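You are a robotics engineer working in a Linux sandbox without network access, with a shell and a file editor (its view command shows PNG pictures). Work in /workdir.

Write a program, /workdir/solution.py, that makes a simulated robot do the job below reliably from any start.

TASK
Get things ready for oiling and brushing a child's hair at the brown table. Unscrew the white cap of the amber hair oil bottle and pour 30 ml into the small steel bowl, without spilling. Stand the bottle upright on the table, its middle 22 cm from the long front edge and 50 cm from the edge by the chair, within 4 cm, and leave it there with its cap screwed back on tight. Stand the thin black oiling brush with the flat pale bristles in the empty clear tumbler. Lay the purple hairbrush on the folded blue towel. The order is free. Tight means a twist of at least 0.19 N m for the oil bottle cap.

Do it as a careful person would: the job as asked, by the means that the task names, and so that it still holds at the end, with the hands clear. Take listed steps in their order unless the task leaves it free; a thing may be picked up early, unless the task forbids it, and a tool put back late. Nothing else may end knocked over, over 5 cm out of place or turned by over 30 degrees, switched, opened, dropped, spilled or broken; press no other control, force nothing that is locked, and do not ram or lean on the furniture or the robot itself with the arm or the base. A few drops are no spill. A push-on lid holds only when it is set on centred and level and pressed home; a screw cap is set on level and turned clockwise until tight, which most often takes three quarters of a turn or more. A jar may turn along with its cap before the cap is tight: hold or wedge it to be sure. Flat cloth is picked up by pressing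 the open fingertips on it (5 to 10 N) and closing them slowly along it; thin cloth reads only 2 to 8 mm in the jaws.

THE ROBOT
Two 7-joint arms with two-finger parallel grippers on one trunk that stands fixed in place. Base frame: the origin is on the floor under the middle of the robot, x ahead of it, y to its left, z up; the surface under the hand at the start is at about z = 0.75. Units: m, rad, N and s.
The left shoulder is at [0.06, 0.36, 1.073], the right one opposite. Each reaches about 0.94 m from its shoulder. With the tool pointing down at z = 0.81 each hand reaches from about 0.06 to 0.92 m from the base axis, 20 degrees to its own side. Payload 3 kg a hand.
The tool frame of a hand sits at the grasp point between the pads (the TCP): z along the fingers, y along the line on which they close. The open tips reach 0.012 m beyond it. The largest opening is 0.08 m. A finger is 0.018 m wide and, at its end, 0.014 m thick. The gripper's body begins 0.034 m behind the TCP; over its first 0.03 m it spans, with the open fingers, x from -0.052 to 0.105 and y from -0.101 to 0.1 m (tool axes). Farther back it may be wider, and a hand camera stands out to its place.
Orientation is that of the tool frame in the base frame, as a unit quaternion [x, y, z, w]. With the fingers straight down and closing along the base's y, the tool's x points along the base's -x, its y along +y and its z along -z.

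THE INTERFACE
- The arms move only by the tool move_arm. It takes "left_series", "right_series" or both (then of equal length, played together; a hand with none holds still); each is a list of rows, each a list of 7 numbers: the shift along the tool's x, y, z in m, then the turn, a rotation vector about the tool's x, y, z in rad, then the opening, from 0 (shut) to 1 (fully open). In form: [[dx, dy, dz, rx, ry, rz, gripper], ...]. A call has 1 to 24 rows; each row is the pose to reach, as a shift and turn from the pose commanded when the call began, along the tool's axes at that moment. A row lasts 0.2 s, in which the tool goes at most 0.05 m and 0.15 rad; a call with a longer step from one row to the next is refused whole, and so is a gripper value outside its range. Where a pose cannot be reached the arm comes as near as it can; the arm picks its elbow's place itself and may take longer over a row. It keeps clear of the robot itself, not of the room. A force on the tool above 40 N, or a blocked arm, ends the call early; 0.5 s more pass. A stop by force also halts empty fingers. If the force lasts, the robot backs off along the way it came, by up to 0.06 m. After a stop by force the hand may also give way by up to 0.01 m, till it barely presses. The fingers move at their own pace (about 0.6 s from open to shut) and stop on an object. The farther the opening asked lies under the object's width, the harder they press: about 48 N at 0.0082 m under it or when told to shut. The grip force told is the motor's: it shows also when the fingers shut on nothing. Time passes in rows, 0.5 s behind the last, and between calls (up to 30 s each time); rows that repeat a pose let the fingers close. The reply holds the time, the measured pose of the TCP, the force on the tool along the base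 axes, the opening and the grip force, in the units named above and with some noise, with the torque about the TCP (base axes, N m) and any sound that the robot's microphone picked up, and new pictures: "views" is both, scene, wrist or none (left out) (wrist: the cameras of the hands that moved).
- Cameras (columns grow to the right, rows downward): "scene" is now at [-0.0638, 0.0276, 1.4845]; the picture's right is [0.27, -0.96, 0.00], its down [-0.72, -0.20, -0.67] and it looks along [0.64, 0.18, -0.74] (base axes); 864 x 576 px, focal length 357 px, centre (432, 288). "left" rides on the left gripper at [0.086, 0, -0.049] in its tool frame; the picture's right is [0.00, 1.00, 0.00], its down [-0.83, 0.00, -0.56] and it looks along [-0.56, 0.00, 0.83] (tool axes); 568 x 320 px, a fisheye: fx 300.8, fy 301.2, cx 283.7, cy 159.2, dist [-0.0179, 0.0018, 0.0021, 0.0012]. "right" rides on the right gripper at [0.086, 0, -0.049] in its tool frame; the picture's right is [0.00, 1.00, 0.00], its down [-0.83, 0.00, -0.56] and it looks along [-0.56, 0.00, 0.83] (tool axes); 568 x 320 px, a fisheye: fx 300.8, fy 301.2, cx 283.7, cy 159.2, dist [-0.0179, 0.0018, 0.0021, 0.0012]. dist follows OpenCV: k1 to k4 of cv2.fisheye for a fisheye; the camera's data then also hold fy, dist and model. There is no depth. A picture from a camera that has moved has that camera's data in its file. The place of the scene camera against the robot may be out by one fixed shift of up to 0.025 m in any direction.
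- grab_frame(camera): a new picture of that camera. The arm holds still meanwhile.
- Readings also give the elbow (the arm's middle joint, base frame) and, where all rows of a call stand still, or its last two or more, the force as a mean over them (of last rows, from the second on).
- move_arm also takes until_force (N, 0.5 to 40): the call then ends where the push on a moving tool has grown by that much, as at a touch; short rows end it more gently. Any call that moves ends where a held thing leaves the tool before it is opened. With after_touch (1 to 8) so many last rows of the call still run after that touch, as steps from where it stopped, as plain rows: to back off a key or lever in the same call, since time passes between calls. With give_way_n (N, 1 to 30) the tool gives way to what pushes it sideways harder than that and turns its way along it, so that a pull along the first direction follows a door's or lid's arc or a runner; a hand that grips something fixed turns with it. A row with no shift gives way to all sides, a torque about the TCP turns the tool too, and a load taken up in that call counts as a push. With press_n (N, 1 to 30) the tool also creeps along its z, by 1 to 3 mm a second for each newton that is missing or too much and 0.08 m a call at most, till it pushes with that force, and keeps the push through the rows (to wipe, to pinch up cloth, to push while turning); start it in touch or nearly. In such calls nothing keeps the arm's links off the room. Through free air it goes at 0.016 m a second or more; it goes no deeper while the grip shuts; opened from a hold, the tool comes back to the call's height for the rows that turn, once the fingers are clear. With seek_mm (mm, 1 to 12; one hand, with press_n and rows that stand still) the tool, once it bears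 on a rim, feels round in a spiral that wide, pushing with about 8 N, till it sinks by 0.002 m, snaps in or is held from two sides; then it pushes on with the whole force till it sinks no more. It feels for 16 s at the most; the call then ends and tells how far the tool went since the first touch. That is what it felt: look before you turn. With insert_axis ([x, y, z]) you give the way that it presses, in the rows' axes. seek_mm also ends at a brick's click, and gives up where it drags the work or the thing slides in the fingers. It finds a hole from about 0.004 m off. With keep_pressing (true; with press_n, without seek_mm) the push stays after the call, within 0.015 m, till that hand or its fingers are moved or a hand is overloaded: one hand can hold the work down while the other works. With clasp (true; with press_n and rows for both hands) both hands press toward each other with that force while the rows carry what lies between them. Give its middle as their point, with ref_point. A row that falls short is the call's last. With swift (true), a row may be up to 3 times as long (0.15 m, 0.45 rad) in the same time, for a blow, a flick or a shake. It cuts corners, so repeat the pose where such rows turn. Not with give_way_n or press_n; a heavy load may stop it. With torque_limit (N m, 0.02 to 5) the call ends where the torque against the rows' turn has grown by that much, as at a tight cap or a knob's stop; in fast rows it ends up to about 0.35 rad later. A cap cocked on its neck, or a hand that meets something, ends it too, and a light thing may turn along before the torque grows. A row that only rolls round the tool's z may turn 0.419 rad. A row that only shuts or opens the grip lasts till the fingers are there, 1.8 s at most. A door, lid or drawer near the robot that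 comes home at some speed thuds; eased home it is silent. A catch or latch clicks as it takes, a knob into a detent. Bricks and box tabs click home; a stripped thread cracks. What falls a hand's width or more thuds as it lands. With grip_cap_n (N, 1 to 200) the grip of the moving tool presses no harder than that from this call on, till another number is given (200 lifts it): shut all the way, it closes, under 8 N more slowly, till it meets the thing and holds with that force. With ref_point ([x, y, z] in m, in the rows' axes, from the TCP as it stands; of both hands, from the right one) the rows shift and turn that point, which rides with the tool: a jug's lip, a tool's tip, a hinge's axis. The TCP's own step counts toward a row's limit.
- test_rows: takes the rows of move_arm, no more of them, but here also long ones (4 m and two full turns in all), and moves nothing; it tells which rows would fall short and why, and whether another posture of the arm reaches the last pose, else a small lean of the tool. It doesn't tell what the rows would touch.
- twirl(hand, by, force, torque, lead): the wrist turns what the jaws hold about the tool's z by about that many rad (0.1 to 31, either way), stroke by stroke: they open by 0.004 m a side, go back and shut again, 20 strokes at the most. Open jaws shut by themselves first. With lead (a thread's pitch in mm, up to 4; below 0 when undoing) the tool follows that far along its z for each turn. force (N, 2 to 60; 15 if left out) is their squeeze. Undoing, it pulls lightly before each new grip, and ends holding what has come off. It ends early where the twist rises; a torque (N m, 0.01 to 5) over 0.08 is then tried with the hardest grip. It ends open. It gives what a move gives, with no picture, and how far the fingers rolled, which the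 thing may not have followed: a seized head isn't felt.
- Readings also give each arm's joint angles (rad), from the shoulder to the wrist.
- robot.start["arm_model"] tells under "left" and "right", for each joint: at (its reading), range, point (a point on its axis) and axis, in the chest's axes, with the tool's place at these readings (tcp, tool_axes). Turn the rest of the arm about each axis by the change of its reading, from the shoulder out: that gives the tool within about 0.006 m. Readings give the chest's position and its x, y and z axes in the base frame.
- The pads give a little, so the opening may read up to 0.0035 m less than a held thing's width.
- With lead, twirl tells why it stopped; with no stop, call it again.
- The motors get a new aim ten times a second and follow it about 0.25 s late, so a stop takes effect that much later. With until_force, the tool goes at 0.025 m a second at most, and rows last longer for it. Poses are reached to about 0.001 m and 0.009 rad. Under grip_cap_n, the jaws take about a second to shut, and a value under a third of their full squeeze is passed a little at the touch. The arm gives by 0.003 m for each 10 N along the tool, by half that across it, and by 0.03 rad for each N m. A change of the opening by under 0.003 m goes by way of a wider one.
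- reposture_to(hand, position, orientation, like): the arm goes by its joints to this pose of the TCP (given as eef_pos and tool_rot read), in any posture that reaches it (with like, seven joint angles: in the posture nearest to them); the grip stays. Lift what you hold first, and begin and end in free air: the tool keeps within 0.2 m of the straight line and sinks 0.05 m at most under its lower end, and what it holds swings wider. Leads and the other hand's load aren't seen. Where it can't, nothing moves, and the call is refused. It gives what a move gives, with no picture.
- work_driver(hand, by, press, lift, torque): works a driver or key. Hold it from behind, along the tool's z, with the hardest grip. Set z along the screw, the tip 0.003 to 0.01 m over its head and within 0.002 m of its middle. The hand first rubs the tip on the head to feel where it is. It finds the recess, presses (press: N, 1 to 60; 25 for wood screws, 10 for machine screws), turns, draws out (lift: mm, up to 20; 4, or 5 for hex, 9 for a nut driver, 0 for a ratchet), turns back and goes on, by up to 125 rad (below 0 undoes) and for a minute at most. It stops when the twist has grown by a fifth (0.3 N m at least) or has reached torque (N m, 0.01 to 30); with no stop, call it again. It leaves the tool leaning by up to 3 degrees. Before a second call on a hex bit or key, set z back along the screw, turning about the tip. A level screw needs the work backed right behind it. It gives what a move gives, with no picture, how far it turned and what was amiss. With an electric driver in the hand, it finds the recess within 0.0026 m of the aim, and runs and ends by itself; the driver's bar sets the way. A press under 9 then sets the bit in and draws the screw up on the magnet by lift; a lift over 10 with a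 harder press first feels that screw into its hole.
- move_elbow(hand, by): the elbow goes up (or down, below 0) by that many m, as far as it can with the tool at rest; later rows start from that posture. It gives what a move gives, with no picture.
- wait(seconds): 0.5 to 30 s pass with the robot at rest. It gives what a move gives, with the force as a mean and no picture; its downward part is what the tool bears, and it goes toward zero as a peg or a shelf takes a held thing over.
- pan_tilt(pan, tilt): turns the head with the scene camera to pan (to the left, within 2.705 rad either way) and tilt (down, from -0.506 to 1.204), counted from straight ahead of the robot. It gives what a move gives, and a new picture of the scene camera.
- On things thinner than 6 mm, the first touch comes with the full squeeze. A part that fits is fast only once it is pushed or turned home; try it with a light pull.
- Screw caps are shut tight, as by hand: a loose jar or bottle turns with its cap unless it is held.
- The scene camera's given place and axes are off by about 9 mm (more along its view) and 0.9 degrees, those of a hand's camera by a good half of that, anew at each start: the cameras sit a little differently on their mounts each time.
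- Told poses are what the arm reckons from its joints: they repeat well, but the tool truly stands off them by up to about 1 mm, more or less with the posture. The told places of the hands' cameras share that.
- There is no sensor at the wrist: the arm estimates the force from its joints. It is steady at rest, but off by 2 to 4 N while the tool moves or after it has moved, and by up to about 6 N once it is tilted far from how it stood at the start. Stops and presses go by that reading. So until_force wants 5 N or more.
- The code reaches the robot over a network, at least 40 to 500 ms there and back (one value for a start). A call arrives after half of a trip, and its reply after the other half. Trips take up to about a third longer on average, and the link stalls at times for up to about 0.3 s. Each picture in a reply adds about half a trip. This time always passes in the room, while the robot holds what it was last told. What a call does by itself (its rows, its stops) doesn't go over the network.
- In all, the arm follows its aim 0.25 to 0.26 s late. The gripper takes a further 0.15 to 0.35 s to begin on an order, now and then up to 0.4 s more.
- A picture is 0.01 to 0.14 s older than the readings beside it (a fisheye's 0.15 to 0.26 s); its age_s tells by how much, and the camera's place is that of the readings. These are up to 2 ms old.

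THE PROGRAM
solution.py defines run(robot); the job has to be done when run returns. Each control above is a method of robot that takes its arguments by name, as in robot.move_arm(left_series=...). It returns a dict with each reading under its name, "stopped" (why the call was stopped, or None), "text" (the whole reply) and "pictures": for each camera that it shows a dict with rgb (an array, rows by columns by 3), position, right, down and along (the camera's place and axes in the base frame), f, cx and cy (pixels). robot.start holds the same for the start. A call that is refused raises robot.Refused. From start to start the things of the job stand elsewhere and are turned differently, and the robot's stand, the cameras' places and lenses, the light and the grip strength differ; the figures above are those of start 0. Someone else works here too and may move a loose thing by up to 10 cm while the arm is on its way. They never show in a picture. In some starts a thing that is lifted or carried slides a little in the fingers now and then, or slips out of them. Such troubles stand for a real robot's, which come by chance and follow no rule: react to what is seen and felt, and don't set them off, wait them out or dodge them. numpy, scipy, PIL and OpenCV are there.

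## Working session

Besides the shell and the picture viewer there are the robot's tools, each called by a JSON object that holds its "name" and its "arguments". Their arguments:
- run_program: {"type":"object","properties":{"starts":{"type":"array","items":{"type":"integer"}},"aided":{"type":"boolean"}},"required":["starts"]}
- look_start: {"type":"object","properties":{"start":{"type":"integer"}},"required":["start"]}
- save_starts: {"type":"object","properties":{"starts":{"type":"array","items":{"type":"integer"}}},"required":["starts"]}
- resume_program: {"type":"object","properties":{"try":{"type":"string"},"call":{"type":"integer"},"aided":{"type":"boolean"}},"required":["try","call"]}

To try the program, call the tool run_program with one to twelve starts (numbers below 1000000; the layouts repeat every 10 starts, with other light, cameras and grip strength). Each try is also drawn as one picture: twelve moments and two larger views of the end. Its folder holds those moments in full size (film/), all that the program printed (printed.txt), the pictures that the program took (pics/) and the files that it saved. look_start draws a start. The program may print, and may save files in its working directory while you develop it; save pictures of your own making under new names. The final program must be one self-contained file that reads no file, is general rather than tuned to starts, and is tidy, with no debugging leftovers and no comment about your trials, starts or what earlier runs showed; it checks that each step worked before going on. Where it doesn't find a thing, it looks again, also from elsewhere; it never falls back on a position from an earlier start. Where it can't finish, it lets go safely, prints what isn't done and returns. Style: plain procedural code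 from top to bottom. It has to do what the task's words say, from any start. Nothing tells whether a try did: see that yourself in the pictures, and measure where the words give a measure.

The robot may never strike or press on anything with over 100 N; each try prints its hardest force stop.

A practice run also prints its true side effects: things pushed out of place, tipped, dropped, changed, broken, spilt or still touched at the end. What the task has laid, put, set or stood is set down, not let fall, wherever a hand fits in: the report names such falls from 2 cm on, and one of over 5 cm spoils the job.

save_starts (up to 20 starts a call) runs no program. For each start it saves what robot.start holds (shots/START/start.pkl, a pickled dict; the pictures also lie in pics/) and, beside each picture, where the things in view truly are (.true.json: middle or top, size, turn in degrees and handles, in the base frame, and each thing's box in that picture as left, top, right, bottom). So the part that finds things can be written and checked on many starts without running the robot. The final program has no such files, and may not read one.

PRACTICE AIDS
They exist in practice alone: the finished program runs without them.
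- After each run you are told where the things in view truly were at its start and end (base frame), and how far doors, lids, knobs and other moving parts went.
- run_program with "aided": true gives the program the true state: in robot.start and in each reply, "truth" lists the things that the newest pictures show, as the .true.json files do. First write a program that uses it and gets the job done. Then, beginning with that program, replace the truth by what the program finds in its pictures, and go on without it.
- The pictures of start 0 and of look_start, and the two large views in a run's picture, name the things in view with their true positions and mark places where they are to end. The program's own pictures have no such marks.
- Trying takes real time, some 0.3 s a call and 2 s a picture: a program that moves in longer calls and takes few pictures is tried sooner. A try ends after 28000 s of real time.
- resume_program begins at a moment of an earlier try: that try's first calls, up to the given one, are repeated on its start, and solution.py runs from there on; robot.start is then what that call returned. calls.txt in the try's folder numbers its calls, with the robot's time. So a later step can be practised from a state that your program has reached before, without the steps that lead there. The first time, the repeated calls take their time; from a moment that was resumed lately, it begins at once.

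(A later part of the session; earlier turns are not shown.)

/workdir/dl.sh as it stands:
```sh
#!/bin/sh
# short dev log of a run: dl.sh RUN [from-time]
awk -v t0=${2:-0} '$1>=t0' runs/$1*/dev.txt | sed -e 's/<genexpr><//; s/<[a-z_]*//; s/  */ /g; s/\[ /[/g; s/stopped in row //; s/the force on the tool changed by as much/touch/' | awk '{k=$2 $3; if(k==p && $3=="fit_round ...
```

View /workdir/runs/030_start34/film.png

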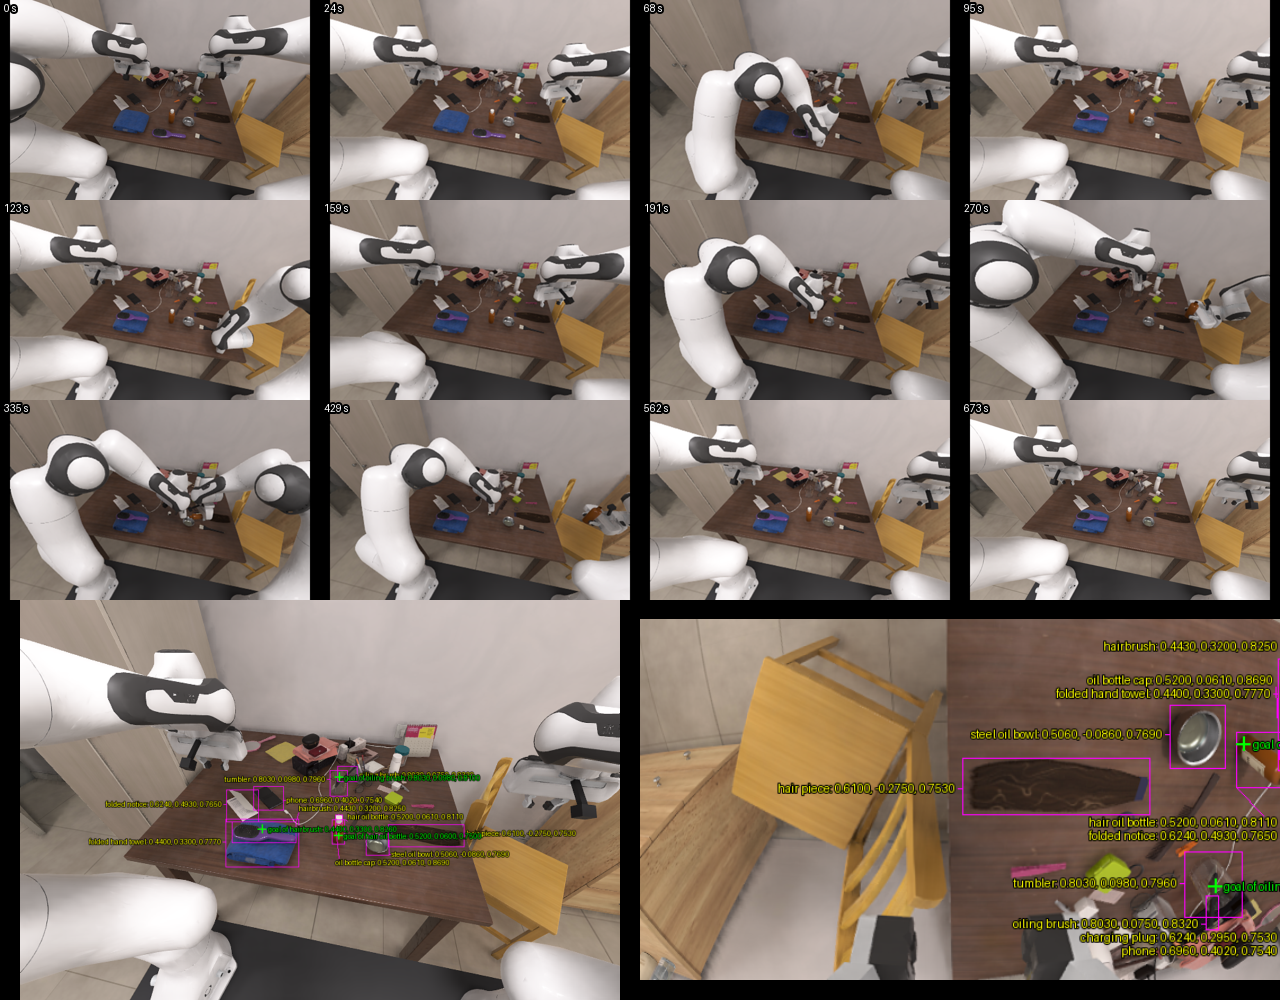

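```bash
cd /workdir && W=170 ./dl.sh 030_start34 | grep -v read_oil | awk '$1>90 && $1<165 || $1>560' ; for s in 20 21 22 23 27 28; do grep read_oil runs/029_start$s/dev.txt | tail -4 | awk '{printf "%s@%s ", $5, $7}'; echo; done;  for s in 30 31; do grep read_oil runs/030_start$s/dev.txt | awk '{printf "%s:%s@%s ", $1, $5, $7}'; echo; done
```

```text
 99.0 #15 bare_spot shift_oiling_brush [0.335 -0.04 ] 
 104.7 #15 choose choose_grasp the oiling brush ('right', -0.06, 180) of 42 
 109.5 #16 match look_again oiling brush [0.407 -0.219 80. ] 0.96 
 111.7 #17 match look_again oiling brush [0.407 -0.219 80. ] 0.97 
 118.0 #17 lower pick_up False z 0.7635 aim 0.7625 
 121.7 #17 set_grip take right 0.00 -> 0.0000 10.7N 
 122.9 #17 set_grip take right 0.00 -> 0.0000 10.5N 
 124.6 PRINT Trouble: the oiling brush is not properly between the fingers
 124.6 TROUBLE the oiling brush is not properly between the fingers
 162.7 #27 match find table [0.52 0.062 0. ] 0.72 
 162.7 #27 match find tumbler [0.802 0.1 0. ] 0.66 cpu 3.6
 162.7 #27 match find oiling brush [0.488 -0.253 82.5 ] 0.86 cpu 3.1
 162.7 #27 match find bowl [0.506 -0.087 0. ] 0.81 
 162.7 #27 match find bottle [0.507 0.04 0. ] 0.74 
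 162.7 #27 choose way_to the bottle (100, 90) of 26 
 562.8 #88 choose choose_grasp the oiling brush ('right', -0.06, 180) of 42 
 567.5 #89 match look_again oiling brush [0.489 -0.252 82.5 ] 0.96 
 569.9 #90 match look_again oiling brush [0.489 -0.251 82.5 ] 0.97 
 576.3 #90 lower pick_up False z 0.7625 aim 0.7625 
 578.9 #90 set_grip take right 0.00 -> 0.0130 7.9N 
 580.7 #90 set_grip take right 0.00 -> 0.0126 20.1N 
 596.7 #90 lower shift_oiling_brush False z 0.7622 aim 0.7610 
 604.5 #90 choose choose_grasp the oiling brush ('left', -0.06, 180) of 21 
 609.5 #91 match look_again oiling brush [0.411 -0.024 0. ] 0.91 
 611.9 #92 match look_again oiling brush [0.411 -0.024 0. ] 0.94 
 618.1 #92 lower pick_up False z 0.7628 aim 0.7625 
 621.7 #92 set_grip take left 0.00 -> 0.0128 9.2N 
 622.9 #92 set_grip take left 0.00 -> 0.0125 20.4N 
 631.1 #92 choose watch_tumbler look into the tumbler (array([0.8076, -0.0799, 1.05 ]), array([-268., 42., 0.])) of 5 
 636.7 #93 match look_again tumbler [0.803 0.097 0. ] 0.94 
 636.7 #93 choose carry_oiling_brush the tumbler -79.49245547184162 of 6 
 643.3 #94 match look_again tumbler [0.802 0.097 0. ] 0.78 
 648.0 #95 match carry_oiling_brush tumbler [0.802 0.097 0. ] 0.67 
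 654.3 STOP lower 20 (left hand): the force on the tool changed by as muc [] [0.8085, 0.0634, 0.9055] [0.8077, -0.0802, 1.0498]
 654.3 #95 lower carry_oiling_brush True z 0.9055 aim 0.8965 
 667.6 #96 match look_again tumbler [0.802 0.097 0. ] 0.88 
 672.8 #96 darkened stand_oiling_brush 0.274 
 672.8 END {'bottle', 'cameras', 'hairbrush', 'bowl', 'tumbler', 'oiling brush', 'towel', 'oil', 'cap'}
27.4@92.7 26.9@93.3 28.3@93.3 36.5@70.2 
27.4@92.9 27.8@93.4 30.2@94.0 37.0@70.0 
27.8@92.8 27.8@92.8 28.3@93.7 36.0@69.9 
27.4@93.2 26.9@93.7 29.2@93.8 37.0@70.4 
26.5@92.9 26.9@93.4 28.3@94.1 34.5@70.0 
26.5@93.5 27.8@93.5 29.7@94.5 34.5@69.9 
309.7:0.0@69.9 312.9:0.0@81.2 314.0:0.0@81.4 315.1:0.0@81.9 316.2:0.0@82.5 317.3:0.0@83.4 318.5:0.0@83.4 319.6:0.0@84.5 320.7:0.0@84.5 322.0:0.0@85.6 323.1:0.0@86.1 324.2:0.0@86.1 325.4:0.0@87.4 326.5:0.0@87.9 327.6:2.6@88.2 328.7:3.9@88.9 329.9:5.9@88.9 331.0:12.7@89.4 332.1:15.3@89.5 333.2:16.8@90.0 334.4:18.4@90.0 335.5:19.5@90.6 336.6:20.8@90.6 337.8:21.6@91.2 338.9:22.0@91.6 340.0:23.3@91.6 341.1:23.3@91.6 342.3:23.8@92.6 343.4:26.5@92.6 344.5:26.9@92.6 345.6:26.0@93.0 346.7:27.4@93.0 347.8:27.4@93.6 348.9:29.2@94.1 353.2:37.5@69.8 
353.2:0.0@70.1 357.4:0.0@81.4 359.3:0.0@81.4 361.2:0.0@82.5 363.2:0.0@83.0 365.2:0.0@84.1 367.2:0.0@84.7 369.5:0.0@85.7 372.0:0.0@86.5 374.0:0.0@87.5 375.9:2.7@88.1 378.3:5.4@88.7 380.3:9.5@89.4 382.6:14.2@89.6 384.9:18.0@90.7 387.1:21.2@91.6 389.1:22.0@91.4 391.2:23.3@92.6 393.2:24.7@92.5 395.1:25.1@92.9 397.2:26.5@93.5 399.5:29.2@94.5 405.0:38.0@70.1 
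```

{"name": "run_program", "arguments": {"starts": [32,33,37,38,41,42,43,44,46,48]}}

```text
start 32: the program ran to its end; ended at 564 s after 356 calls; force stops 0; side effects: none; picture: runs/031_start32/film.png
truly, at the start (base frame, m): hair oil bottle middle [0.479, 0.001, 0.811], turned 0.0 degrees; steel oil bowl middle [0.371, -0.232, 0.769], turned 168.0 degrees; table front strip top [0.428, 0.09, 0.75], turned -90.0 degrees; oiling brush middle [0.447, -0.378, 0.754], turned 172.0 degrees; tumbler middle [0.753, 0.027, 0.796], turned -13.0 degrees; hairbrush middle [0.381, -0.05, 0.77], turned -90.0 degrees; folded hand towel middle [0.393, 0.339, 0.777], turned 88.0 degrees; oil bottle cap middle [0.479, 0.001, 0.869], turned 0.0 degrees; charging plug middle [0.624, 0.195, 0.753], turned 141.0 degrees; phone middle [0.696, 0.303, 0.754], turned 141.0 degrees; card wallet flap middle [0.947, 0.12, 0.869], turned to -0.0 degrees (shut 0.0, open 170.0); card wallet middle [0.947, 0.12, 0.862], turned -36.0 degrees; trinket box lid middle [0.993, 0.164, 0.904], turned to -0.0 degrees (shut 0.0, open 105.0); folded notice middle [0.623, 0.394, 0.765], its own corners [[0.54, 0.358, 0.75], [0.56, 0.342, 0.807], [0.661, 0.466, 0.807], [0.641, 0.483, 0.75]], 53% lying open; charging cable middle [0.801, 0.077, 0.762]; radio tuning knob middle [0.881, 0.145, 0.777], turned to 0.0 degrees (shut 0.0, open 270.0)
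truly, at the end (base frame, m): hair oil bottle middle [0.521, -0.036, 0.811], turned -2.0 degrees; steel oil bowl middle [0.371, -0.232, 0.769], turned 168.0 degrees; table front strip top [0.428, 0.09, 0.75], turned -90.0 degrees; oiling brush middle [0.755, 0.05, 0.832], turned -94.0 degrees; tumbler middle [0.753, 0.027, 0.796], turned -13.0 degrees; hairbrush middle [0.399, 0.341, 0.825], turned -92.0 degrees; folded hand towel middle [0.393, 0.339, 0.777], turned 88.0 degrees; folded notice middle [0.623, 0.394, 0.765], its own corners [[0.54, 0.358, 0.75], [0.56, 0.342, 0.807], [0.661, 0.466, 0.807], [0.641, 0.483, 0.75]], 53% lying open; hair piece middle [0.61, -0.375, 0.753], its own corners [[0.591, -0.235, 0.753], [0.571, -0.475, 0.753], [0.643, -0.515, 0.753], [0.629, -0.235, 0.753]], 100% lying open; phone middle [0.696, 0.303, 0.754], turned 141.0 degrees; hair band middle [0.675, -0.252, 0.752]; charging plug middle [0.624, 0.195, 0.753], turned 141.0 degrees
truly, parts that move: card wallet flap turns from 0 (shut) to 170 (open) degrees: -0 at the start, -0 to -0 on the way, -0 at the end; trinket box lid turns from 0 (shut) to 105 (open) degrees: -0 at the start, -0 to -0 on the way, -0 at the end; radio tuning knob turns from 0 (shut) to 270 (open) degrees: 0 at the start, 0 to 0 on the way, 0 at the end; pin box lid turns from 0 (shut) to 115 (open) degrees: -0 at the start, -0 to -0 on the way, -0 at the end; orange hair clip jaw turns from 0 (shut) to 26 (open) degrees: -0 at the start, -0 to -0 on the way, -0 at the end; section clip jaw turns from 0 (shut) to 26 (open) degrees: -0 at the start, -0 to -0 on the way, -0 at the end; sticker booklet cover turns from 0 (shut) to 180 (open) degrees: -0 at the start, -0 to -0 on the way, -0 at the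 end; radio volume knob turns from 0 (shut) to 270 (open) degrees: 0 at the start, 0 to 0 on the way, 0 at the end
All done.

start 33: the program ran to its end; ended at 729 s after 425 calls; force stops 0; side effects: none; picture: runs/031_start33/film.png
truly, at the start (base frame, m): hair oil bottle middle [0.576, 0.044, 0.811], turned 103.0 degrees; steel oil bowl middle [0.549, -0.13, 0.769], turned 165.0 degrees; table front strip top [0.478, 0.09, 0.75], turned -90.0 degrees; oiling brush middle [0.409, -0.309, 0.754], turned 35.0 degrees; tumbler middle [0.78, 0.08, 0.798], turned -133.0 degrees; hairbrush middle [0.431, -0.05, 0.77], turned -90.0 degrees; folded hand towel middle [0.476, 0.184, 0.777], turned -2.0 degrees; oil bottle cap middle [0.576, 0.044, 0.869], turned 103.0 degrees; charging plug middle [0.674, 0.195, 0.753], turned 141.0 degrees; phone middle [0.746, 0.302, 0.754], turned 141.0 degrees; folded notice middle [0.674, 0.393, 0.765], its own corners [[0.59, 0.358, 0.75], [0.61, 0.342, 0.807], [0.711, 0.466, 0.807], [0.691, 0.482, 0.75]], 53% lying open; charging cable middle [0.852, 0.076, 0.762]; hair piece middle [0.66, -0.375, 0.753], its own corners [[0.641, -0.235, 0.753], [0.621, -0.475, 0.753], [0.693, -0.515, 0.753], [0.679, -0.235, 0.753]], 100% lying open; card wallet flap middle [0.997, 0.119, 0.869], turned to -0.0 degrees (shut 0.0, open 170.0); radio tuning knob middle [0.931, 0.144, 0.777], turned to 0.0 degrees (shut 0.0, open 270.0); card wallet middle [0.997, 0.119, 0.862], turned -36.0 degrees
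truly, at the end (base frame, m): hair oil bottle middle [0.567, -0.033, 0.811], turned 102.0 degrees; steel oil bowl middle [0.549, -0.131, 0.769], turned 165.0 degrees; table front strip top [0.478, 0.09, 0.75], turned -90.0 degrees; oiling brush middle [0.779, 0.105, 0.833], turned -88.0 degrees; tumbler middle [0.78, 0.08, 0.798], turned -133.0 degrees; hairbrush middle [0.477, 0.2, 0.825], turned -2.0 degrees; folded hand towel middle [0.476, 0.184, 0.777], turned -2.0 degrees; folded notice middle [0.674, 0.393, 0.765], its own corners [[0.59, 0.358, 0.75], [0.61, 0.342, 0.807], [0.711, 0.466, 0.807], [0.691, 0.482, 0.75]], 53% lying open; hair piece middle [0.66, -0.375, 0.753], its own corners [[0.641, -0.235, 0.753], [0.621, -0.475, 0.753], [0.693, -0.515, 0.753], [0.679, -0.235, 0.753]], 100% lying open
truly, parts that move: card wallet flap turns from 0 (shut) to 170 (open) degrees: -0 at the start, -0 to -0 on the way, -0 at the end; radio tuning knob turns from 0 (shut) to 270 (open) degrees: 0 at the start, 0 to 0 on the way, 0 at the end; pin box lid turns from 0 (shut) to 115 (open) degrees: -0 at the start, -0 to -0 on the way, -0 at the end; orange hair clip jaw turns from 0 (shut) to 26 (open) degrees: -0 at the start, -0 to -0 on the way, -0 at the end; section clip jaw turns from 0 (shut) to 26 (open) degrees: -0 at the start, -0 to -0 on the way, -0 at the end; trinket box lid turns from 0 (shut) to 105 (open) degrees: -0 at the start, -0 to -0 on the way, -0 at the end; sticker booklet cover turns from 0 (shut) to 180 (open) degrees: -0 at the start, -0 to -0 on the way, -0 at the end; radio volume knob turns from 0 (shut) to 270 (open) degrees: 0 at the start, 0 to 0 on the way, 0 at the end
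All done.

start 37: the program ran to its end; ended at 489 s after 269 calls; force stops 0; side effects: none; picture: runs/031_start37/film.png
truly, at the start (base frame, m): hair oil bottle middle [0.511, -0.007, 0.811], turned -112.0 degrees; steel oil bowl middle [0.36, -0.246, 0.769], turned -1.0 degrees; table front strip top [0.428, 0.09, 0.75], turned -90.0 degrees; oiling brush middle [0.45, -0.351, 0.754], turned 90.0 degrees; tumbler middle [0.67, 0.103, 0.796], turned -100.0 degrees; hairbrush middle [0.381, -0.05, 0.77], turned -90.0 degrees; folded hand towel middle [0.391, 0.3, 0.777], turned 3.0 degrees; oil bottle cap middle [0.511, -0.007, 0.869], turned -112.0 degrees; charging plug middle [0.624, 0.195, 0.753], turned 141.0 degrees; hair piece middle [0.61, -0.375, 0.753], its own corners [[0.591, -0.235, 0.753], [0.571, -0.475, 0.753], [0.643, -0.515, 0.753], [0.629, -0.235, 0.753]], 100% lying open; folded notice middle [0.623, 0.394, 0.765], its own corners [[0.54, 0.358, 0.75], [0.56, 0.342, 0.807], [0.661, 0.466, 0.807], [0.641, 0.483, 0.75]], 53% lying open; hair band middle [0.675, -0.252, 0.752]; phone middle [0.696, 0.303, 0.754], turned 141.0 degrees; pin box lid middle [0.778, -0.257, 0.774], turned to -0.0 degrees (shut 0.0, open 115.0); dressing comb middle [0.67, -0.128, 0.752], turned -19.0 degrees
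truly, at the end (base frame, m): hair oil bottle middle [0.522, -0.038, 0.811], turned -110.0 degrees; steel oil bowl middle [0.36, -0.246, 0.769], turned -1.0 degrees; table front strip top [0.428, 0.09, 0.75], turned -90.0 degrees; oiling brush middle [0.669, 0.126, 0.832], turned -86.0 degrees; tumbler middle [0.67, 0.103, 0.796], turned -100.0 degrees; hairbrush middle [0.399, 0.296, 0.825], turned 1.0 degrees; folded hand towel middle [0.391, 0.3, 0.777], turned 3.0 degrees; folded notice middle [0.623, 0.394, 0.765], its own corners [[0.54, 0.358, 0.75], [0.56, 0.342, 0.807], [0.661, 0.466, 0.807], [0.641, 0.483, 0.75]], 53% lying open; hair piece middle [0.61, -0.375, 0.753], its own corners [[0.591, -0.235, 0.753], [0.571, -0.475, 0.753], [0.643, -0.515, 0.753], [0.629, -0.235, 0.753]], 100% lying open; phone middle [0.696, 0.303, 0.754], turned 141.0 degrees; hair band middle [0.675, -0.252, 0.752]; charging plug middle [0.624, 0.195, 0.753], turned 141.0 degrees
truly, parts that move: pin box lid turns from 0 (shut) to 115 (open) degrees: -0 at the start, -0 to -0 on the way, -0 at the end; orange hair clip jaw turns from 0 (shut) to 26 (open) degrees: -0 at the start, -0 to -0 on the way, -0 at the end; section clip jaw turns from 0 (shut) to 26 (open) degrees: -0 at the start, -0 to -0 on the way, -0 at the end; card wallet flap turns from 0 (shut) to 170 (open) degrees: -0 at the start, -0 to -0 on the way, -0 at the end; trinket box lid turns from 0 (shut) to 105 (open) degrees: -0 at the start, -0 to -0 on the way, -0 at the end; radio tuning knob turns from 0 (shut) to 270 (open) degrees: 0 at the start, 0 to 0 on the way, 0 at the end; radio volume knob turns from 0 (shut) to 270 (open) degrees: 0 at the start, 0 to 0 on the way, 0 at the end
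All done.

start 38: the program ran to its end; ended at 2431 s after 1119 calls; force stops 0; side effects: none; picture: runs/031_start38/film.png
truly, at the start (base frame, m): hair oil bottle middle [0.537, -0.007, 0.811], turned -4.0 degrees; steel oil bowl middle [0.331, -0.27, 0.769], turned 73.0 degrees; table front strip top [0.428, 0.14, 0.75], turned -90.0 degrees; oiling brush middle [0.498, -0.328, 0.754], turned 67.0 degrees; tumbler middle [0.716, 0.161, 0.796], turned 5.0 degrees; hairbrush middle [0.384, -0.011, 0.77], turned -77.0 degrees; folded hand towel middle [0.402, 0.279, 0.777], turned 66.0 degrees; oil bottle cap middle [0.537, -0.007, 0.869], turned -4.0 degrees; charging plug middle [0.624, 0.245, 0.753], turned 141.0 degrees; hair piece middle [0.61, -0.325, 0.753], its own corners [[0.591, -0.185, 0.753], [0.571, -0.425, 0.753], [0.643, -0.465, 0.753], [0.629, -0.185, 0.753]], 100% lying open; hair band middle [0.675, -0.203, 0.752]; dressing comb middle [0.67, -0.078, 0.752], turned -20.0 degrees; phone middle [0.696, 0.352, 0.754], turned 141.0 degrees; charging cable middle [0.801, 0.127, 0.762]; card wallet flap middle [0.947, 0.169, 0.869], turned to -0.0 degrees (shut 0.0, open 170.0); card wallet middle [0.947, 0.17, 0.862], turned -36.0 degrees
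truly, at the end (base frame, m): hair oil bottle middle [0.52, 0.012, 0.811], turned -5.0 degrees; steel oil bowl middle [0.331, -0.27, 0.769], turned 73.0 degrees; table front strip top [0.428, 0.14, 0.75], turned -90.0 degrees; oiling brush middle [0.714, 0.184, 0.832], turned -84.0 degrees; tumbler middle [0.716, 0.161, 0.796], turned 5.0 degrees; hairbrush middle [0.408, 0.279, 0.825], turned -111.0 degrees; folded hand towel middle [0.402, 0.279, 0.777], turned 66.0 degrees; folded notice middle [0.624, 0.443, 0.765], its own corners [[0.54, 0.408, 0.75], [0.56, 0.392, 0.807], [0.661, 0.516, 0.807], [0.641, 0.532, 0.75]], 53% lying open; hair piece middle [0.61, -0.325, 0.753], its own corners [[0.591, -0.185, 0.753], [0.571, -0.425, 0.753], [0.643, -0.465, 0.753], [0.629, -0.185, 0.753]], 100% lying open; charging plug middle [0.624, 0.245, 0.753], turned 141.0 degrees; phone middle [0.696, 0.352, 0.754], turned 141.0 degrees
truly, parts that move: card wallet flap turns from 0 (shut) to 170 (open) degrees: -0 at the start, -0 to -0 on the way, -0 at the end; pin box lid turns from 0 (shut) to 115 (open) degrees: -0 at the start, -0 to -0 on the way, -0 at the end; section clip jaw turns from 0 (shut) to 26 (open) degrees: -0 at the start, -0 to -0 on the way, -0 at the end; orange hair clip jaw turns from 0 (shut) to 26 (open) degrees: -0 at the start, -0 to -0 on the way, -0 at the end; trinket box lid turns from 0 (shut) to 105 (open) degrees: -0 at the start, -0 to -0 on the way, -0 at the end; radio tuning knob turns from 0 (shut) to 270 (open) degrees: 0 at the start, 0 to 0 on the way, 0 at the end; radio volume knob turns from 0 (shut) to 270 (open) degrees: 0 at the start, 0 to 0 on the way, 0 at the end; sticker booklet cover turns from 0 (shut) to 180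 (open) degrees: -0 at the start, -0 to -0 on the way, -0 at the end
All done.

start 41: the program ran to its end; ended at 450 s after 283 calls; force stops 0; side effects: none; picture: runs/031_start41/film.png
truly, at the start (base frame, m): hair oil bottle middle [0.511, -0.009, 0.811], turned -91.0 degrees; steel oil bowl middle [0.499, -0.317, 0.769], turned 163.0 degrees; table front strip top [0.428, 0.14, 0.75], turned -90.0 degrees; oiling brush middle [0.377, -0.275, 0.754], turned 94.0 degrees; tumbler middle [0.707, 0.116, 0.799], turned 169.0 degrees; hairbrush middle [0.363, 0.013, 0.77], turned 91.0 degrees; folded hand towel middle [0.402, 0.295, 0.777], turned 103.0 degrees; oil bottle cap middle [0.511, -0.009, 0.869], turned -91.0 degrees; charging plug middle [0.624, 0.245, 0.753], turned 141.0 degrees; hair piece middle [0.61, -0.325, 0.753], its own corners [[0.591, -0.185, 0.753], [0.571, -0.425, 0.753], [0.643, -0.465, 0.753], [0.629, -0.185, 0.753]], 100% lying open; phone middle [0.696, 0.352, 0.754], turned 141.0 degrees; folded notice middle [0.624, 0.443, 0.765], its own corners [[0.54, 0.408, 0.75], [0.56, 0.392, 0.807], [0.661, 0.516, 0.807], [0.641, 0.532, 0.75]], 53% lying open; hair band middle [0.675, -0.203, 0.752]; pin box lid middle [0.778, -0.208, 0.774], turned to -0.0 degrees (shut 0.0, open 115.0); dressing comb middle [0.67, -0.078, 0.752], turned -20.0 degrees; charging cable middle [0.801, 0.126, 0.762]
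truly, at the end (base frame, m): hair oil bottle middle [0.52, 0.008, 0.811], turned -93.0 degrees; steel oil bowl middle [0.499, -0.317, 0.769], turned 163.0 degrees; table front strip top [0.428, 0.14, 0.75], turned -90.0 degrees; oiling brush middle [0.703, 0.142, 0.833], turned -84.0 degrees; tumbler middle [0.707, 0.116, 0.799], turned 169.0 degrees; hairbrush middle [0.408, 0.283, 0.825], turned 103.0 degrees; folded hand towel middle [0.402, 0.295, 0.777], turned 103.0 degrees; folded notice middle [0.624, 0.443, 0.765], its own corners [[0.54, 0.408, 0.75], [0.56, 0.392, 0.807], [0.661, 0.516, 0.807], [0.641, 0.532, 0.75]], 53% lying open; hair piece middle [0.61, -0.325, 0.753], its own corners [[0.591, -0.185, 0.753], [0.571, -0.425, 0.753], [0.643, -0.465, 0.753], [0.629, -0.185, 0.753]], 100% lying open; charging plug middle [0.624, 0.245, 0.753], turned 141.0 degrees; phone middle [0.696, 0.352, 0.754], turned 141.0 degrees
truly, parts that move: pin box lid turns from 0 (shut) to 115 (open) degrees: -0 at the start, -0 to -0 on the way, -0 at the end; section clip jaw turns from 0 (shut) to 26 (open) degrees: -0 at the start, -0 to -0 on the way, -0 at the end; card wallet flap turns from 0 (shut) to 170 (open) degrees: -0 at the start, -0 to -0 on the way, -0 at the end; orange hair clip jaw turns from 0 (shut) to 26 (open) degrees: -0 at the start, -0 to -0 on the way, -0 at the end; trinket box lid turns from 0 (shut) to 105 (open) degrees: -0 at the start, -0 to -0 on the way, -0 at the end; radio tuning knob turns from 0 (shut) to 270 (open) degrees: 0 at the start, 0 to 0 on the way, 0 at the end; radio volume knob turns from 0 (shut) to 270 (open) degrees: 0 at the start, 0 to 0 on the way, 0 at the end
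All done.

start 42: the program ran to its end; ended at 499 s after 322 calls; force stops 0; side effects: none; picture: runs/031_start42/film.png
truly, at the start (base frame, m): hair oil bottle middle [0.479, 0.001, 0.811], turned 0.0 degrees; steel oil bowl middle [0.371, -0.232, 0.769], turned 168.0 degrees; table front strip top [0.428, 0.09, 0.75], turned -90.0 degrees; oiling brush middle [0.447, -0.378, 0.754], turned 172.0 degrees; tumbler middle [0.753, 0.027, 0.796], turned -13.0 degrees; hairbrush middle [0.381, -0.05, 0.77], turned -90.0 degrees; folded hand towel middle [0.393, 0.339, 0.777], turned 88.0 degrees; oil bottle cap middle [0.479, 0.001, 0.869], turned 0.0 degrees; charging plug middle [0.624, 0.195, 0.753], turned 141.0 degrees; phone middle [0.696, 0.303, 0.754], turned 141.0 degrees; hair piece middle [0.61, -0.375, 0.753], its own corners [[0.591, -0.235, 0.753], [0.571, -0.475, 0.753], [0.643, -0.515, 0.753], [0.629, -0.235, 0.753]], 100% lying open; charging cable middle [0.801, 0.077, 0.762]; hair band middle [0.675, -0.252, 0.752]; folded notice middle [0.623, 0.394, 0.765], its own corners [[0.54, 0.358, 0.75], [0.56, 0.342, 0.807], [0.661, 0.466, 0.807], [0.641, 0.483, 0.75]], 53% lying open; card wallet flap middle [0.947, 0.12, 0.869], turned to -0.0 degrees (shut 0.0, open 170.0); card wallet middle [0.947, 0.12, 0.862], turned -36.0 degrees
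truly, at the end (base frame, m): hair oil bottle middle [0.52, -0.04, 0.811], turned -1.0 degrees; steel oil bowl middle [0.371, -0.232, 0.769], turned 168.0 degrees; table front strip top [0.428, 0.09, 0.75], turned -90.0 degrees; oiling brush middle [0.751, 0.05, 0.833], turned -89.0 degrees; tumbler middle [0.753, 0.027, 0.796], turned -13.0 degrees; hairbrush middle [0.397, 0.34, 0.825], turned -91.0 degrees; folded hand towel middle [0.393, 0.339, 0.777], turned 88.0 degrees; folded notice middle [0.623, 0.394, 0.765], its own corners [[0.54, 0.358, 0.75], [0.56, 0.342, 0.807], [0.661, 0.466, 0.807], [0.641, 0.483, 0.75]], 53% lying open; hair piece middle [0.61, -0.375, 0.753], its own corners [[0.591, -0.235, 0.753], [0.571, -0.475, 0.753], [0.643, -0.515, 0.753], [0.629, -0.235, 0.753]], 100% lying open; phone middle [0.696, 0.303, 0.754], turned 141.0 degrees; hair band middle [0.675, -0.252, 0.752]; charging plug middle [0.624, 0.195, 0.753], turned 141.0 degrees; oil bottle cap middle [0.52, -0.04, 0.869], turned -92.0 degrees
truly, parts that move: card wallet flap turns from 0 (shut) to 170 (open) degrees: -0 at the start, -0 to -0 on the way, -0 at the end; pin box lid turns from 0 (shut) to 115 (open) degrees: -0 at the start, -0 to -0 on the way, -0 at the end; orange hair clip jaw turns from 0 (shut) to 26 (open) degrees: -0 at the start, -0 to -0 on the way, -0 at the end; section clip jaw turns from 0 (shut) to 26 (open) degrees: -0 at the start, -0 to -0 on the way, -0 at the end; trinket box lid turns from 0 (shut) to 105 (open) degrees: -0 at the start, -0 to -0 on the way, -0 at the end; radio tuning knob turns from 0 (shut) to 270 (open) degrees: 0 at the start, 0 to 0 on the way, 0 at the end; sticker booklet cover turns from 0 (shut) to 180 (open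) degrees: -0 at the start, -0 to -0 on the way, -0 at the end; radio volume knob turns from 0 (shut) to 270 (open) degrees: 0 at the start, 0 to 0 on the way, 0 at the end
All done.

start 43: the program ran to its end; ended at 465 s after 290 calls; force stops 0; side effects: none; picture: runs/031_start43/film.png
truly, at the start (base frame, m): hair oil bottle middle [0.576, 0.044, 0.811], turned 103.0 degrees; steel oil bowl middle [0.549, -0.13, 0.769], turned 165.0 degrees; table front strip top [0.478, 0.09, 0.75], turned -90.0 degrees; oiling brush middle [0.409, -0.309, 0.754], turned 35.0 degrees; tumbler middle [0.78, 0.08, 0.798], turned -133.0 degrees; hairbrush middle [0.431, -0.05, 0.77], turned -90.0 degrees; folded hand towel middle [0.476, 0.184, 0.777], turned -2.0 degrees; oil bottle cap middle [0.576, 0.044, 0.869], turned 103.0 degrees; charging plug middle [0.674, 0.195, 0.753], turned 141.0 degrees; hair piece middle [0.66, -0.375, 0.753], its own corners [[0.641, -0.235, 0.753], [0.621, -0.475, 0.753], [0.693, -0.515, 0.753], [0.679, -0.235, 0.753]], 100% lying open; hair band middle [0.725, -0.253, 0.752]
truly, at the end (base frame, m): hair oil bottle middle [0.571, -0.037, 0.811], turned 102.0 degrees; steel oil bowl middle [0.549, -0.13, 0.769], turned 165.0 degrees; table front strip top [0.478, 0.09, 0.75], turned -90.0 degrees; oiling brush middle [0.78, 0.105, 0.833], turned -90.0 degrees; tumbler middle [0.779, 0.08, 0.798], turned -133.0 degrees; hairbrush middle [0.474, 0.186, 0.825], turned 4.0 degrees; folded hand towel middle [0.476, 0.184, 0.777], turned -2.0 degrees; folded notice middle [0.674, 0.393, 0.765], its own corners [[0.59, 0.358, 0.75], [0.61, 0.342, 0.807], [0.711, 0.466, 0.807], [0.691, 0.482, 0.75]], 53%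 lying open; hair piece middle [0.66, -0.375, 0.753], its own corners [[0.641, -0.235, 0.753], [0.621, -0.475, 0.753], [0.693, -0.515, 0.753], [0.679, -0.235, 0.753]], 100% lying open
truly, parts that move: pin box lid turns from 0 (shut) to 115 (open) degrees: -0 at the start, -0 to -0 on the way, -0 at the end; orange hair clip jaw turns from 0 (shut) to 26 (open) degrees: -0 at the start, -0 to -0 on the way, -0 at the end; section clip jaw turns from 0 (shut) to 26 (open) degrees: -0 at the start, -0 to -0 on the way, -0 at the end; card wallet flap turns from 0 (shut) to 170 (open) degrees: -0 at the start, -0 to -0 on the way, -0 at the end; radio tuning knob turns from 0 (shut) to 270 (open) degrees: 0 at the start, 0 to 0 on the way, 0 at the end; trinket box lid turns from 0 (shut) to 105 (open) degrees: -0 at the start, -0 to -0 on the way, -0 at the end; sticker booklet cover turns from 0 (shut) to 180 (open) degrees: -0 at the start, -0 to -0 on the way, -0 at the end; radio volume knob turns from 0 (shut) to 270 (open) degrees: 0 at the start, 0 to 0 on the way, 0 at the end
All done.

start 44: the program ran to its end; ended at 526 s after 313 calls; force stops 0; side effects: none; picture: runs/031_start44/film.png
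truly, at the start (base frame, m): hair oil bottle middle [0.507, 0.04, 0.811], turned 70.0 degrees; steel oil bowl middle [0.506, -0.086, 0.769], turned -77.0 degrees; table front strip top [0.428, 0.19, 0.75], turned -90.0 degrees; oiling brush middle [0.407, -0.222, 0.754], turned 80.0 degrees; tumbler middle [0.803, 0.098, 0.796], turned -66.0 degrees; hairbrush middle [0.39, 0.043, 0.77], turned 92.0 degrees; folded hand towel middle [0.44, 0.33, 0.777], turned -90.0 degrees; oil bottle cap middle [0.507, 0.04, 0.869], turned 70.0 degrees; hair piece middle [0.61, -0.275, 0.753], its own corners [[0.591, -0.135, 0.753], [0.571, -0.375, 0.753], [0.643, -0.415, 0.753], [0.629, -0.135, 0.753]], 100% lying open; hair band middle [0.675, -0.153, 0.752]; charging plug middle [0.624, 0.295, 0.753], turned 141.0 degrees; pin box lid middle [0.778, -0.158, 0.774], turned to -0.0 degrees (shut 0.0, open 115.0); dressing comb middle [0.67, -0.028, 0.752], turned -20.0 degrees; pin box middle [0.778, -0.157, 0.76], turned -34.0 degrees; folded notice middle [0.624, 0.493, 0.765], its own corners [[0.54, 0.458, 0.75], [0.56, 0.442, 0.807], [0.661, 0.566, 0.807], [0.641, 0.582, 0.75]], 53% lying open; talc bottle cap middle [0.922, -0.153, 0.889], turned -36.0 degrees
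truly, at the end (base frame, m): hair oil bottle middle [0.52, 0.062, 0.811], turned 70.0 degrees; steel oil bowl middle [0.507, -0.087, 0.769], turned -77.0 degrees; table front strip top [0.428, 0.19, 0.75], turned -90.0 degrees; oiling brush middle [0.808, 0.075, 0.832], turned 104.0 degrees; tumbler middle [0.803, 0.098, 0.796], turned -66.0 degrees; hairbrush middle [0.441, 0.318, 0.825], turned 92.0 degrees; folded hand towel middle [0.44, 0.33, 0.777], turned -90.0 degrees; folded notice middle [0.624, 0.493, 0.765], its own corners [[0.54, 0.458, 0.75], [0.56, 0.442, 0.807], [0.661, 0.566, 0.807], [0.641, 0.582, 0.75]], 53% lying open; hair piece middle [0.61, -0.275, 0.753], its own corners [[0.591, -0.135, 0.753], [0.571, -0.375, 0.753], [0.643, -0.415, 0.753], [0.629, -0.135, 0.753]], 100% lying open; charging plug middle [0.624, 0.295, 0.753], turned 141.0 degrees; phone middle [0.696, 0.402, 0.754], turned 141.0 degrees; oil bottle cap middle [0.52, 0.062, 0.869], turned -18.0 degrees
truly, parts that move: pin box lid turns from 0 (shut) to 115 (open) degrees: -0 at the start, -0 to -0 on the way, -0 at the end; section clip jaw turns from 0 (shut) to 26 (open) degrees: -0 at the start, -0 to -0 on the way, -0 at the end; card wallet flap turns from 0 (shut) to 170 (open) degrees: -0 at the start, -0 to -0 on the way, -0 at the end; orange hair clip jaw turns from 0 (shut) to 26 (open) degrees: -0 at the start, -0 to -0 on the way, -0 at the end; right arm of the glasses turns from 0 (shut) to 78 (open) degrees: -0 at the start, -0 to -0 on the way, -0 at the end; left arm of the glasses turns from 0 (shut) to 78 (open) degrees: -0 at the start, -0 to -0 on the way, -0 at the end; trinket box lid turns from 0 (shut) to 105 (open) degrees: -0 at the start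, -0 to -0 on the way, -0 at the end
All done.

start 46: the program ran to its end; ended at 583 s after 370 calls; force stops 0; side effects: none; picture: runs/031_start46/film.png
truly, at the start (base frame, m): hair oil bottle middle [0.492, 0.088, 0.811], turned 151.0 degrees; steel oil bowl middle [0.507, -0.214, 0.769], turned -78.0 degrees; table front strip top [0.478, 0.14, 0.75], turned -90.0 degrees; oiling brush middle [0.512, -0.378, 0.754], turned -9.0 degrees; tumbler middle [0.808, 0.182, 0.796], turned -58.0 degrees; hairbrush middle [0.385, -0.143, 0.77], turned -86.0 degrees; folded hand towel middle [0.458, 0.314, 0.777], turned -108.0 degrees; oil bottle cap middle [0.492, 0.088, 0.869], turned 151.0 degrees; charging plug middle [0.674, 0.245, 0.753], turned 141.0 degrees; phone middle [0.746, 0.353, 0.754], turned 141.0 degrees; folded notice middle [0.673, 0.444, 0.765], its own corners [[0.59, 0.408, 0.75], [0.61, 0.392, 0.807], [0.711, 0.516, 0.807], [0.691, 0.533, 0.75]], 53% lying open; charging cable middle [0.851, 0.127, 0.762]; orange hair clip jaw middle [0.789, -0.037, 0.758], turned to -0.0 degrees (shut 0.0, open 26.0); orange hair clip middle [0.788, -0.035, 0.751], turned -61.0 degrees; dressing comb middle [0.72, -0.078, 0.752], turned -19.0 degrees
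truly, at the end (base frame, m): hair oil bottle middle [0.569, 0.014, 0.811], turned 150.0 degrees; steel oil bowl middle [0.507, -0.214, 0.769], turned -78.0 degrees; table front strip top [0.478, 0.14, 0.75], turned -90.0 degrees; oiling brush middle [0.814, 0.16, 0.832], turned 104.0 degrees; tumbler middle [0.808, 0.182, 0.796], turned -58.0 degrees; hairbrush middle [0.458, 0.315, 0.825], turned -108.0 degrees; folded hand towel middle [0.458, 0.314, 0.777], turned -108.0 degrees; folded notice middle [0.673, 0.444, 0.765], its own corners [[0.59, 0.408, 0.75], [0.61, 0.392, 0.807], [0.711, 0.516, 0.807], [0.691, 0.533, 0.75]], 53% lying open; hair piece middle [0.66, -0.325, 0.753], its own corners [[0.641, -0.185, 0.753], [0.621, -0.425, 0.753], [0.693, -0.465, 0.753], [0.679, -0.185, 0.753]], 100% lying open; charging plug middle [0.674, 0.245, 0.753], turned 141.0 degrees
truly, parts that move: orange hair clip jaw turns from 0 (shut) to 26 (open) degrees: -0 at the start, -0 to -0 on the way, -0 at the end; pin box lid turns from 0 (shut) to 115 (open) degrees: -0 at the start, -0 to -0 on the way, -0 at the end; section clip jaw turns from 0 (shut) to 26 (open) degrees: -0 at the start, -0 to -0 on the way, -0 at the end; card wallet flap turns from 0 (shut) to 170 (open) degrees: -0 at the start, -0 to -0 on the way, -0 at the end; right arm of the glasses turns from 0 (shut) to 78 (open) degrees: -0 at the start, -0 to -0 on the way, -0 at the end; trinket box lid turns from 0 (shut) to 105 (open) degrees: -0 at the start, -0 to -0 on the way, -0 at the end; sticker booklet cover turns from 0 (shut) to 180 (open) degrees: -0 at the start, -0 to -0 on the way, -0 at the end; radio tuning knob turns from 0 (shut) to 270 (open) degrees: 0 at the start, 0 to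 0 on the way, 0 at the end
All done.

start 48: the program ran to its end; ended at 456 s after 288 calls; force stops 0; side effects: none; picture: runs/031_start48/film.png
truly, at the start (base frame, m): hair oil bottle middle [0.537, -0.007, 0.811], turned -4.0 degrees; steel oil bowl middle [0.331, -0.27, 0.769], turned 73.0 degrees; table front strip top [0.428, 0.14, 0.75], turned -90.0 degrees; oiling brush middle [0.498, -0.327, 0.754], turned 67.0 degrees; tumbler middle [0.716, 0.161, 0.796], turned 5.0 degrees; hairbrush middle [0.384, -0.011, 0.77], turned -77.0 degrees; folded hand towel middle [0.402, 0.279, 0.777], turned 66.0 degrees; oil bottle cap middle [0.537, -0.007, 0.869], turned -4.0 degrees; charging plug middle [0.624, 0.245, 0.753], turned 141.0 degrees; talc bottle cap middle [0.922, -0.203, 0.889], turned -35.0 degrees; pin box lid middle [0.778, -0.207, 0.774], turned to -0.0 degrees (shut 0.0, open 115.0); hair band middle [0.675, -0.202, 0.752]; phone middle [0.696, 0.353, 0.754], turned 141.0 degrees; hair piece middle [0.61, -0.325, 0.753], its own corners [[0.591, -0.185, 0.753], [0.571, -0.425, 0.753], [0.643, -0.465, 0.753], [0.629, -0.185, 0.753]], 100% lying open; folded notice middle [0.623, 0.444, 0.765], its own corners [[0.54, 0.408, 0.75], [0.56, 0.392, 0.807], [0.661, 0.516, 0.807], [0.641, 0.533, 0.75]], 53% lying open; pin box middle [0.778, -0.207, 0.76], turned -33.0 degrees
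truly, at the end (base frame, m): hair oil bottle middle [0.519, 0.011, 0.811], turned -4.0 degrees; steel oil bowl middle [0.331, -0.27, 0.769], turned 73.0 degrees; table front strip top [0.428, 0.14, 0.75], turned -90.0 degrees; oiling brush middle [0.714, 0.184, 0.832], turned -84.0 degrees; tumbler middle [0.716, 0.161, 0.796], turned 5.0 degrees; hairbrush middle [0.408, 0.277, 0.825], turned -112.0 degrees; folded hand towel middle [0.402, 0.279, 0.777], turned 66.0 degrees; folded notice middle [0.623, 0.444, 0.765], its own corners [[0.54, 0.408, 0.75], [0.56, 0.392, 0.807], [0.661, 0.516, 0.807], [0.641, 0.533, 0.75]], 53% lying open; hair piece middle [0.61, -0.325, 0.753], its own corners [[0.591, -0.185, 0.753], [0.571, -0.425, 0.753], [0.643, -0.465, 0.753], [0.629, -0.185, 0.753]], 100% lying open; charging plug middle [0.624, 0.245, 0.753], turned 141.0 degrees; phone middle [0.696, 0.353, 0.754], turned 141.0 degrees
truly, parts that move: pin box lid turns from 0 (shut) to 115 (open) degrees: -0 at the start, -0 to -0 on the way, -0 at the end; section clip jaw turns from 0 (shut) to 26 (open) degrees: -0 at the start, -0 to -0 on the way, -0 at the end; card wallet flap turns from 0 (shut) to 170 (open) degrees: -0 at the start, -0 to -0 on the way, -0 at the end; orange hair clip jaw turns from 0 (shut) to 26 (open) degrees: -0 at the start, -0 to -0 on the way, -0 at the end; trinket box lid turns from 0 (shut) to 105 (open) degrees: -0 at the start, -0 to -0 on the way, -0 at the end; radio tuning knob turns from 0 (shut) to 270 (open) degrees: 0 at the start, 0 to 0 on the way, 0 at the end; radio volume knob turns from 0 (shut) to 270 (open) degrees: 0 at the start, 0 to 0 on the way, 0 at the end; sticker booklet cover turns from 0 (shut) to 180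 (open) degrees: -0 at the start, -0 to -0 on the way, -0 at the end
All done.
```

```bash
cd /workdir; for s in 32 33 37 38 41 42 43 44 46 48; do echo "== $s"; grep -E "PRINT|SOUND" runs/031_start$s/dev.txt | cut -c1-130; grep read_oil runs/031_start$s/dev.txt | tail -3 | awk '{printf "%s@%s ", $5, $7}'; grep "STOP screw" runs/031_start$s/dev.txt | cut -c38-110; done
```

```text
== 32
  26.1 PRINT Trouble: there is no clear way to the hairbrush
 479.5 PRINT Trouble: the hairbrush has slipped out of the left hand
26.5@93.4 28.3@93.9 35.0@70.3  the twist at the wrist rose to the torque asked for ['rolled: 4.555'] [0
== 33
 108.6 PRINT Trouble: the oiling brush is not properly between the fingers
 256.3 PRINT Trouble: the cap has slipped out of the left hand
27.4@93.4 29.7@94.0 36.0@70.0  the twist at the wrist rose to the torque asked for ['rolled: 4.468'] [0
== 37
26.5@92.9 28.8@93.4 33.5@70.0  the twist at the wrist rose to the torque asked for ['rolled: 4.485'] [0
== 38
 308.1 PRINT Trouble: there is no clear way to the bowl
 327.3 PRINT Trouble: there is no clear way to the bowl
 339.4 PRINT Trouble: there is no clear way to the bowl
 352.1 PRINT Trouble: the cap is not to be made out
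 831.1 PRINT Trouble: there is no clear way to the bowl
 850.0 PRINT Trouble: there is no clear way to the bowl
 862.3 PRINT Trouble: there is no clear way to the bowl
1173.8 PRINT Trouble: there is no clear way to the bowl
1192.1 PRINT Trouble: there is no clear way to the bowl
1204.0 PRINT Trouble: there is no clear way to the bowl
1521.5 PRINT Trouble: there is no clear way to the bowl
1540.3 PRINT Trouble: there is no clear way to the bowl
1552.5 PRINT Trouble: there is no clear way to the bowl
1867.1 PRINT Trouble: there is no clear way to the bowl
1886.0 PRINT Trouble: there is no clear way to the bowl
1898.3 PRINT Trouble: there is no clear way to the bowl
26.5@92.9 28.3@93.6 34.0@70.2  the twist at the wrist rose to the torque asked for ['rolled: 4.294'] [0
 the twist at the wrist rose to the torque asked for ['rolled: 4.538'] [0
 the twist at the wrist rose to the torque asked for ['rolled: 4.538'] [0
 the twist at the wrist rose to the torque asked for ['rolled: 4.538'] [0
 the twist at the wrist rose to the torque asked for ['rolled: 4.538'] [0
 the twist at the wrist rose to the torque asked for ['rolled: 4.468'] [0
== 41
26.9@92.5 28.3@92.4 34.5@70.3  the twist at the wrist rose to the torque asked for ['rolled: 4.468'] [0
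== 42
  25.7 PRINT Trouble: there is no clear way to the hairbrush
27.8@93.3 30.2@93.9 37.5@70.6  the twist at the wrist rose to the torque asked for ['rolled: 4.485'] [0
== 43
27.4@93.0 28.3@92.9 33.5@70.4  the twist at the wrist rose to the torque asked for ['rolled: 4.485'] [0
== 44
27.8@93.7 29.2@93.6 36.5@70.2  the twist at the wrist rose to the torque asked for ['rolled: 4.468'] [0
== 46
 158.8 PRINT Trouble: the oiling brush is not properly between the fingers
27.8@93.6 29.2@93.6 35.5@70.3  the twist at the wrist rose to the torque asked for ['rolled: 4.468'] [0
== 48
27.4@93.1 28.3@93.1 34.0@70.2  the twist at the wrist rose to the torque asked for ['rolled: 4.468'] [0
```

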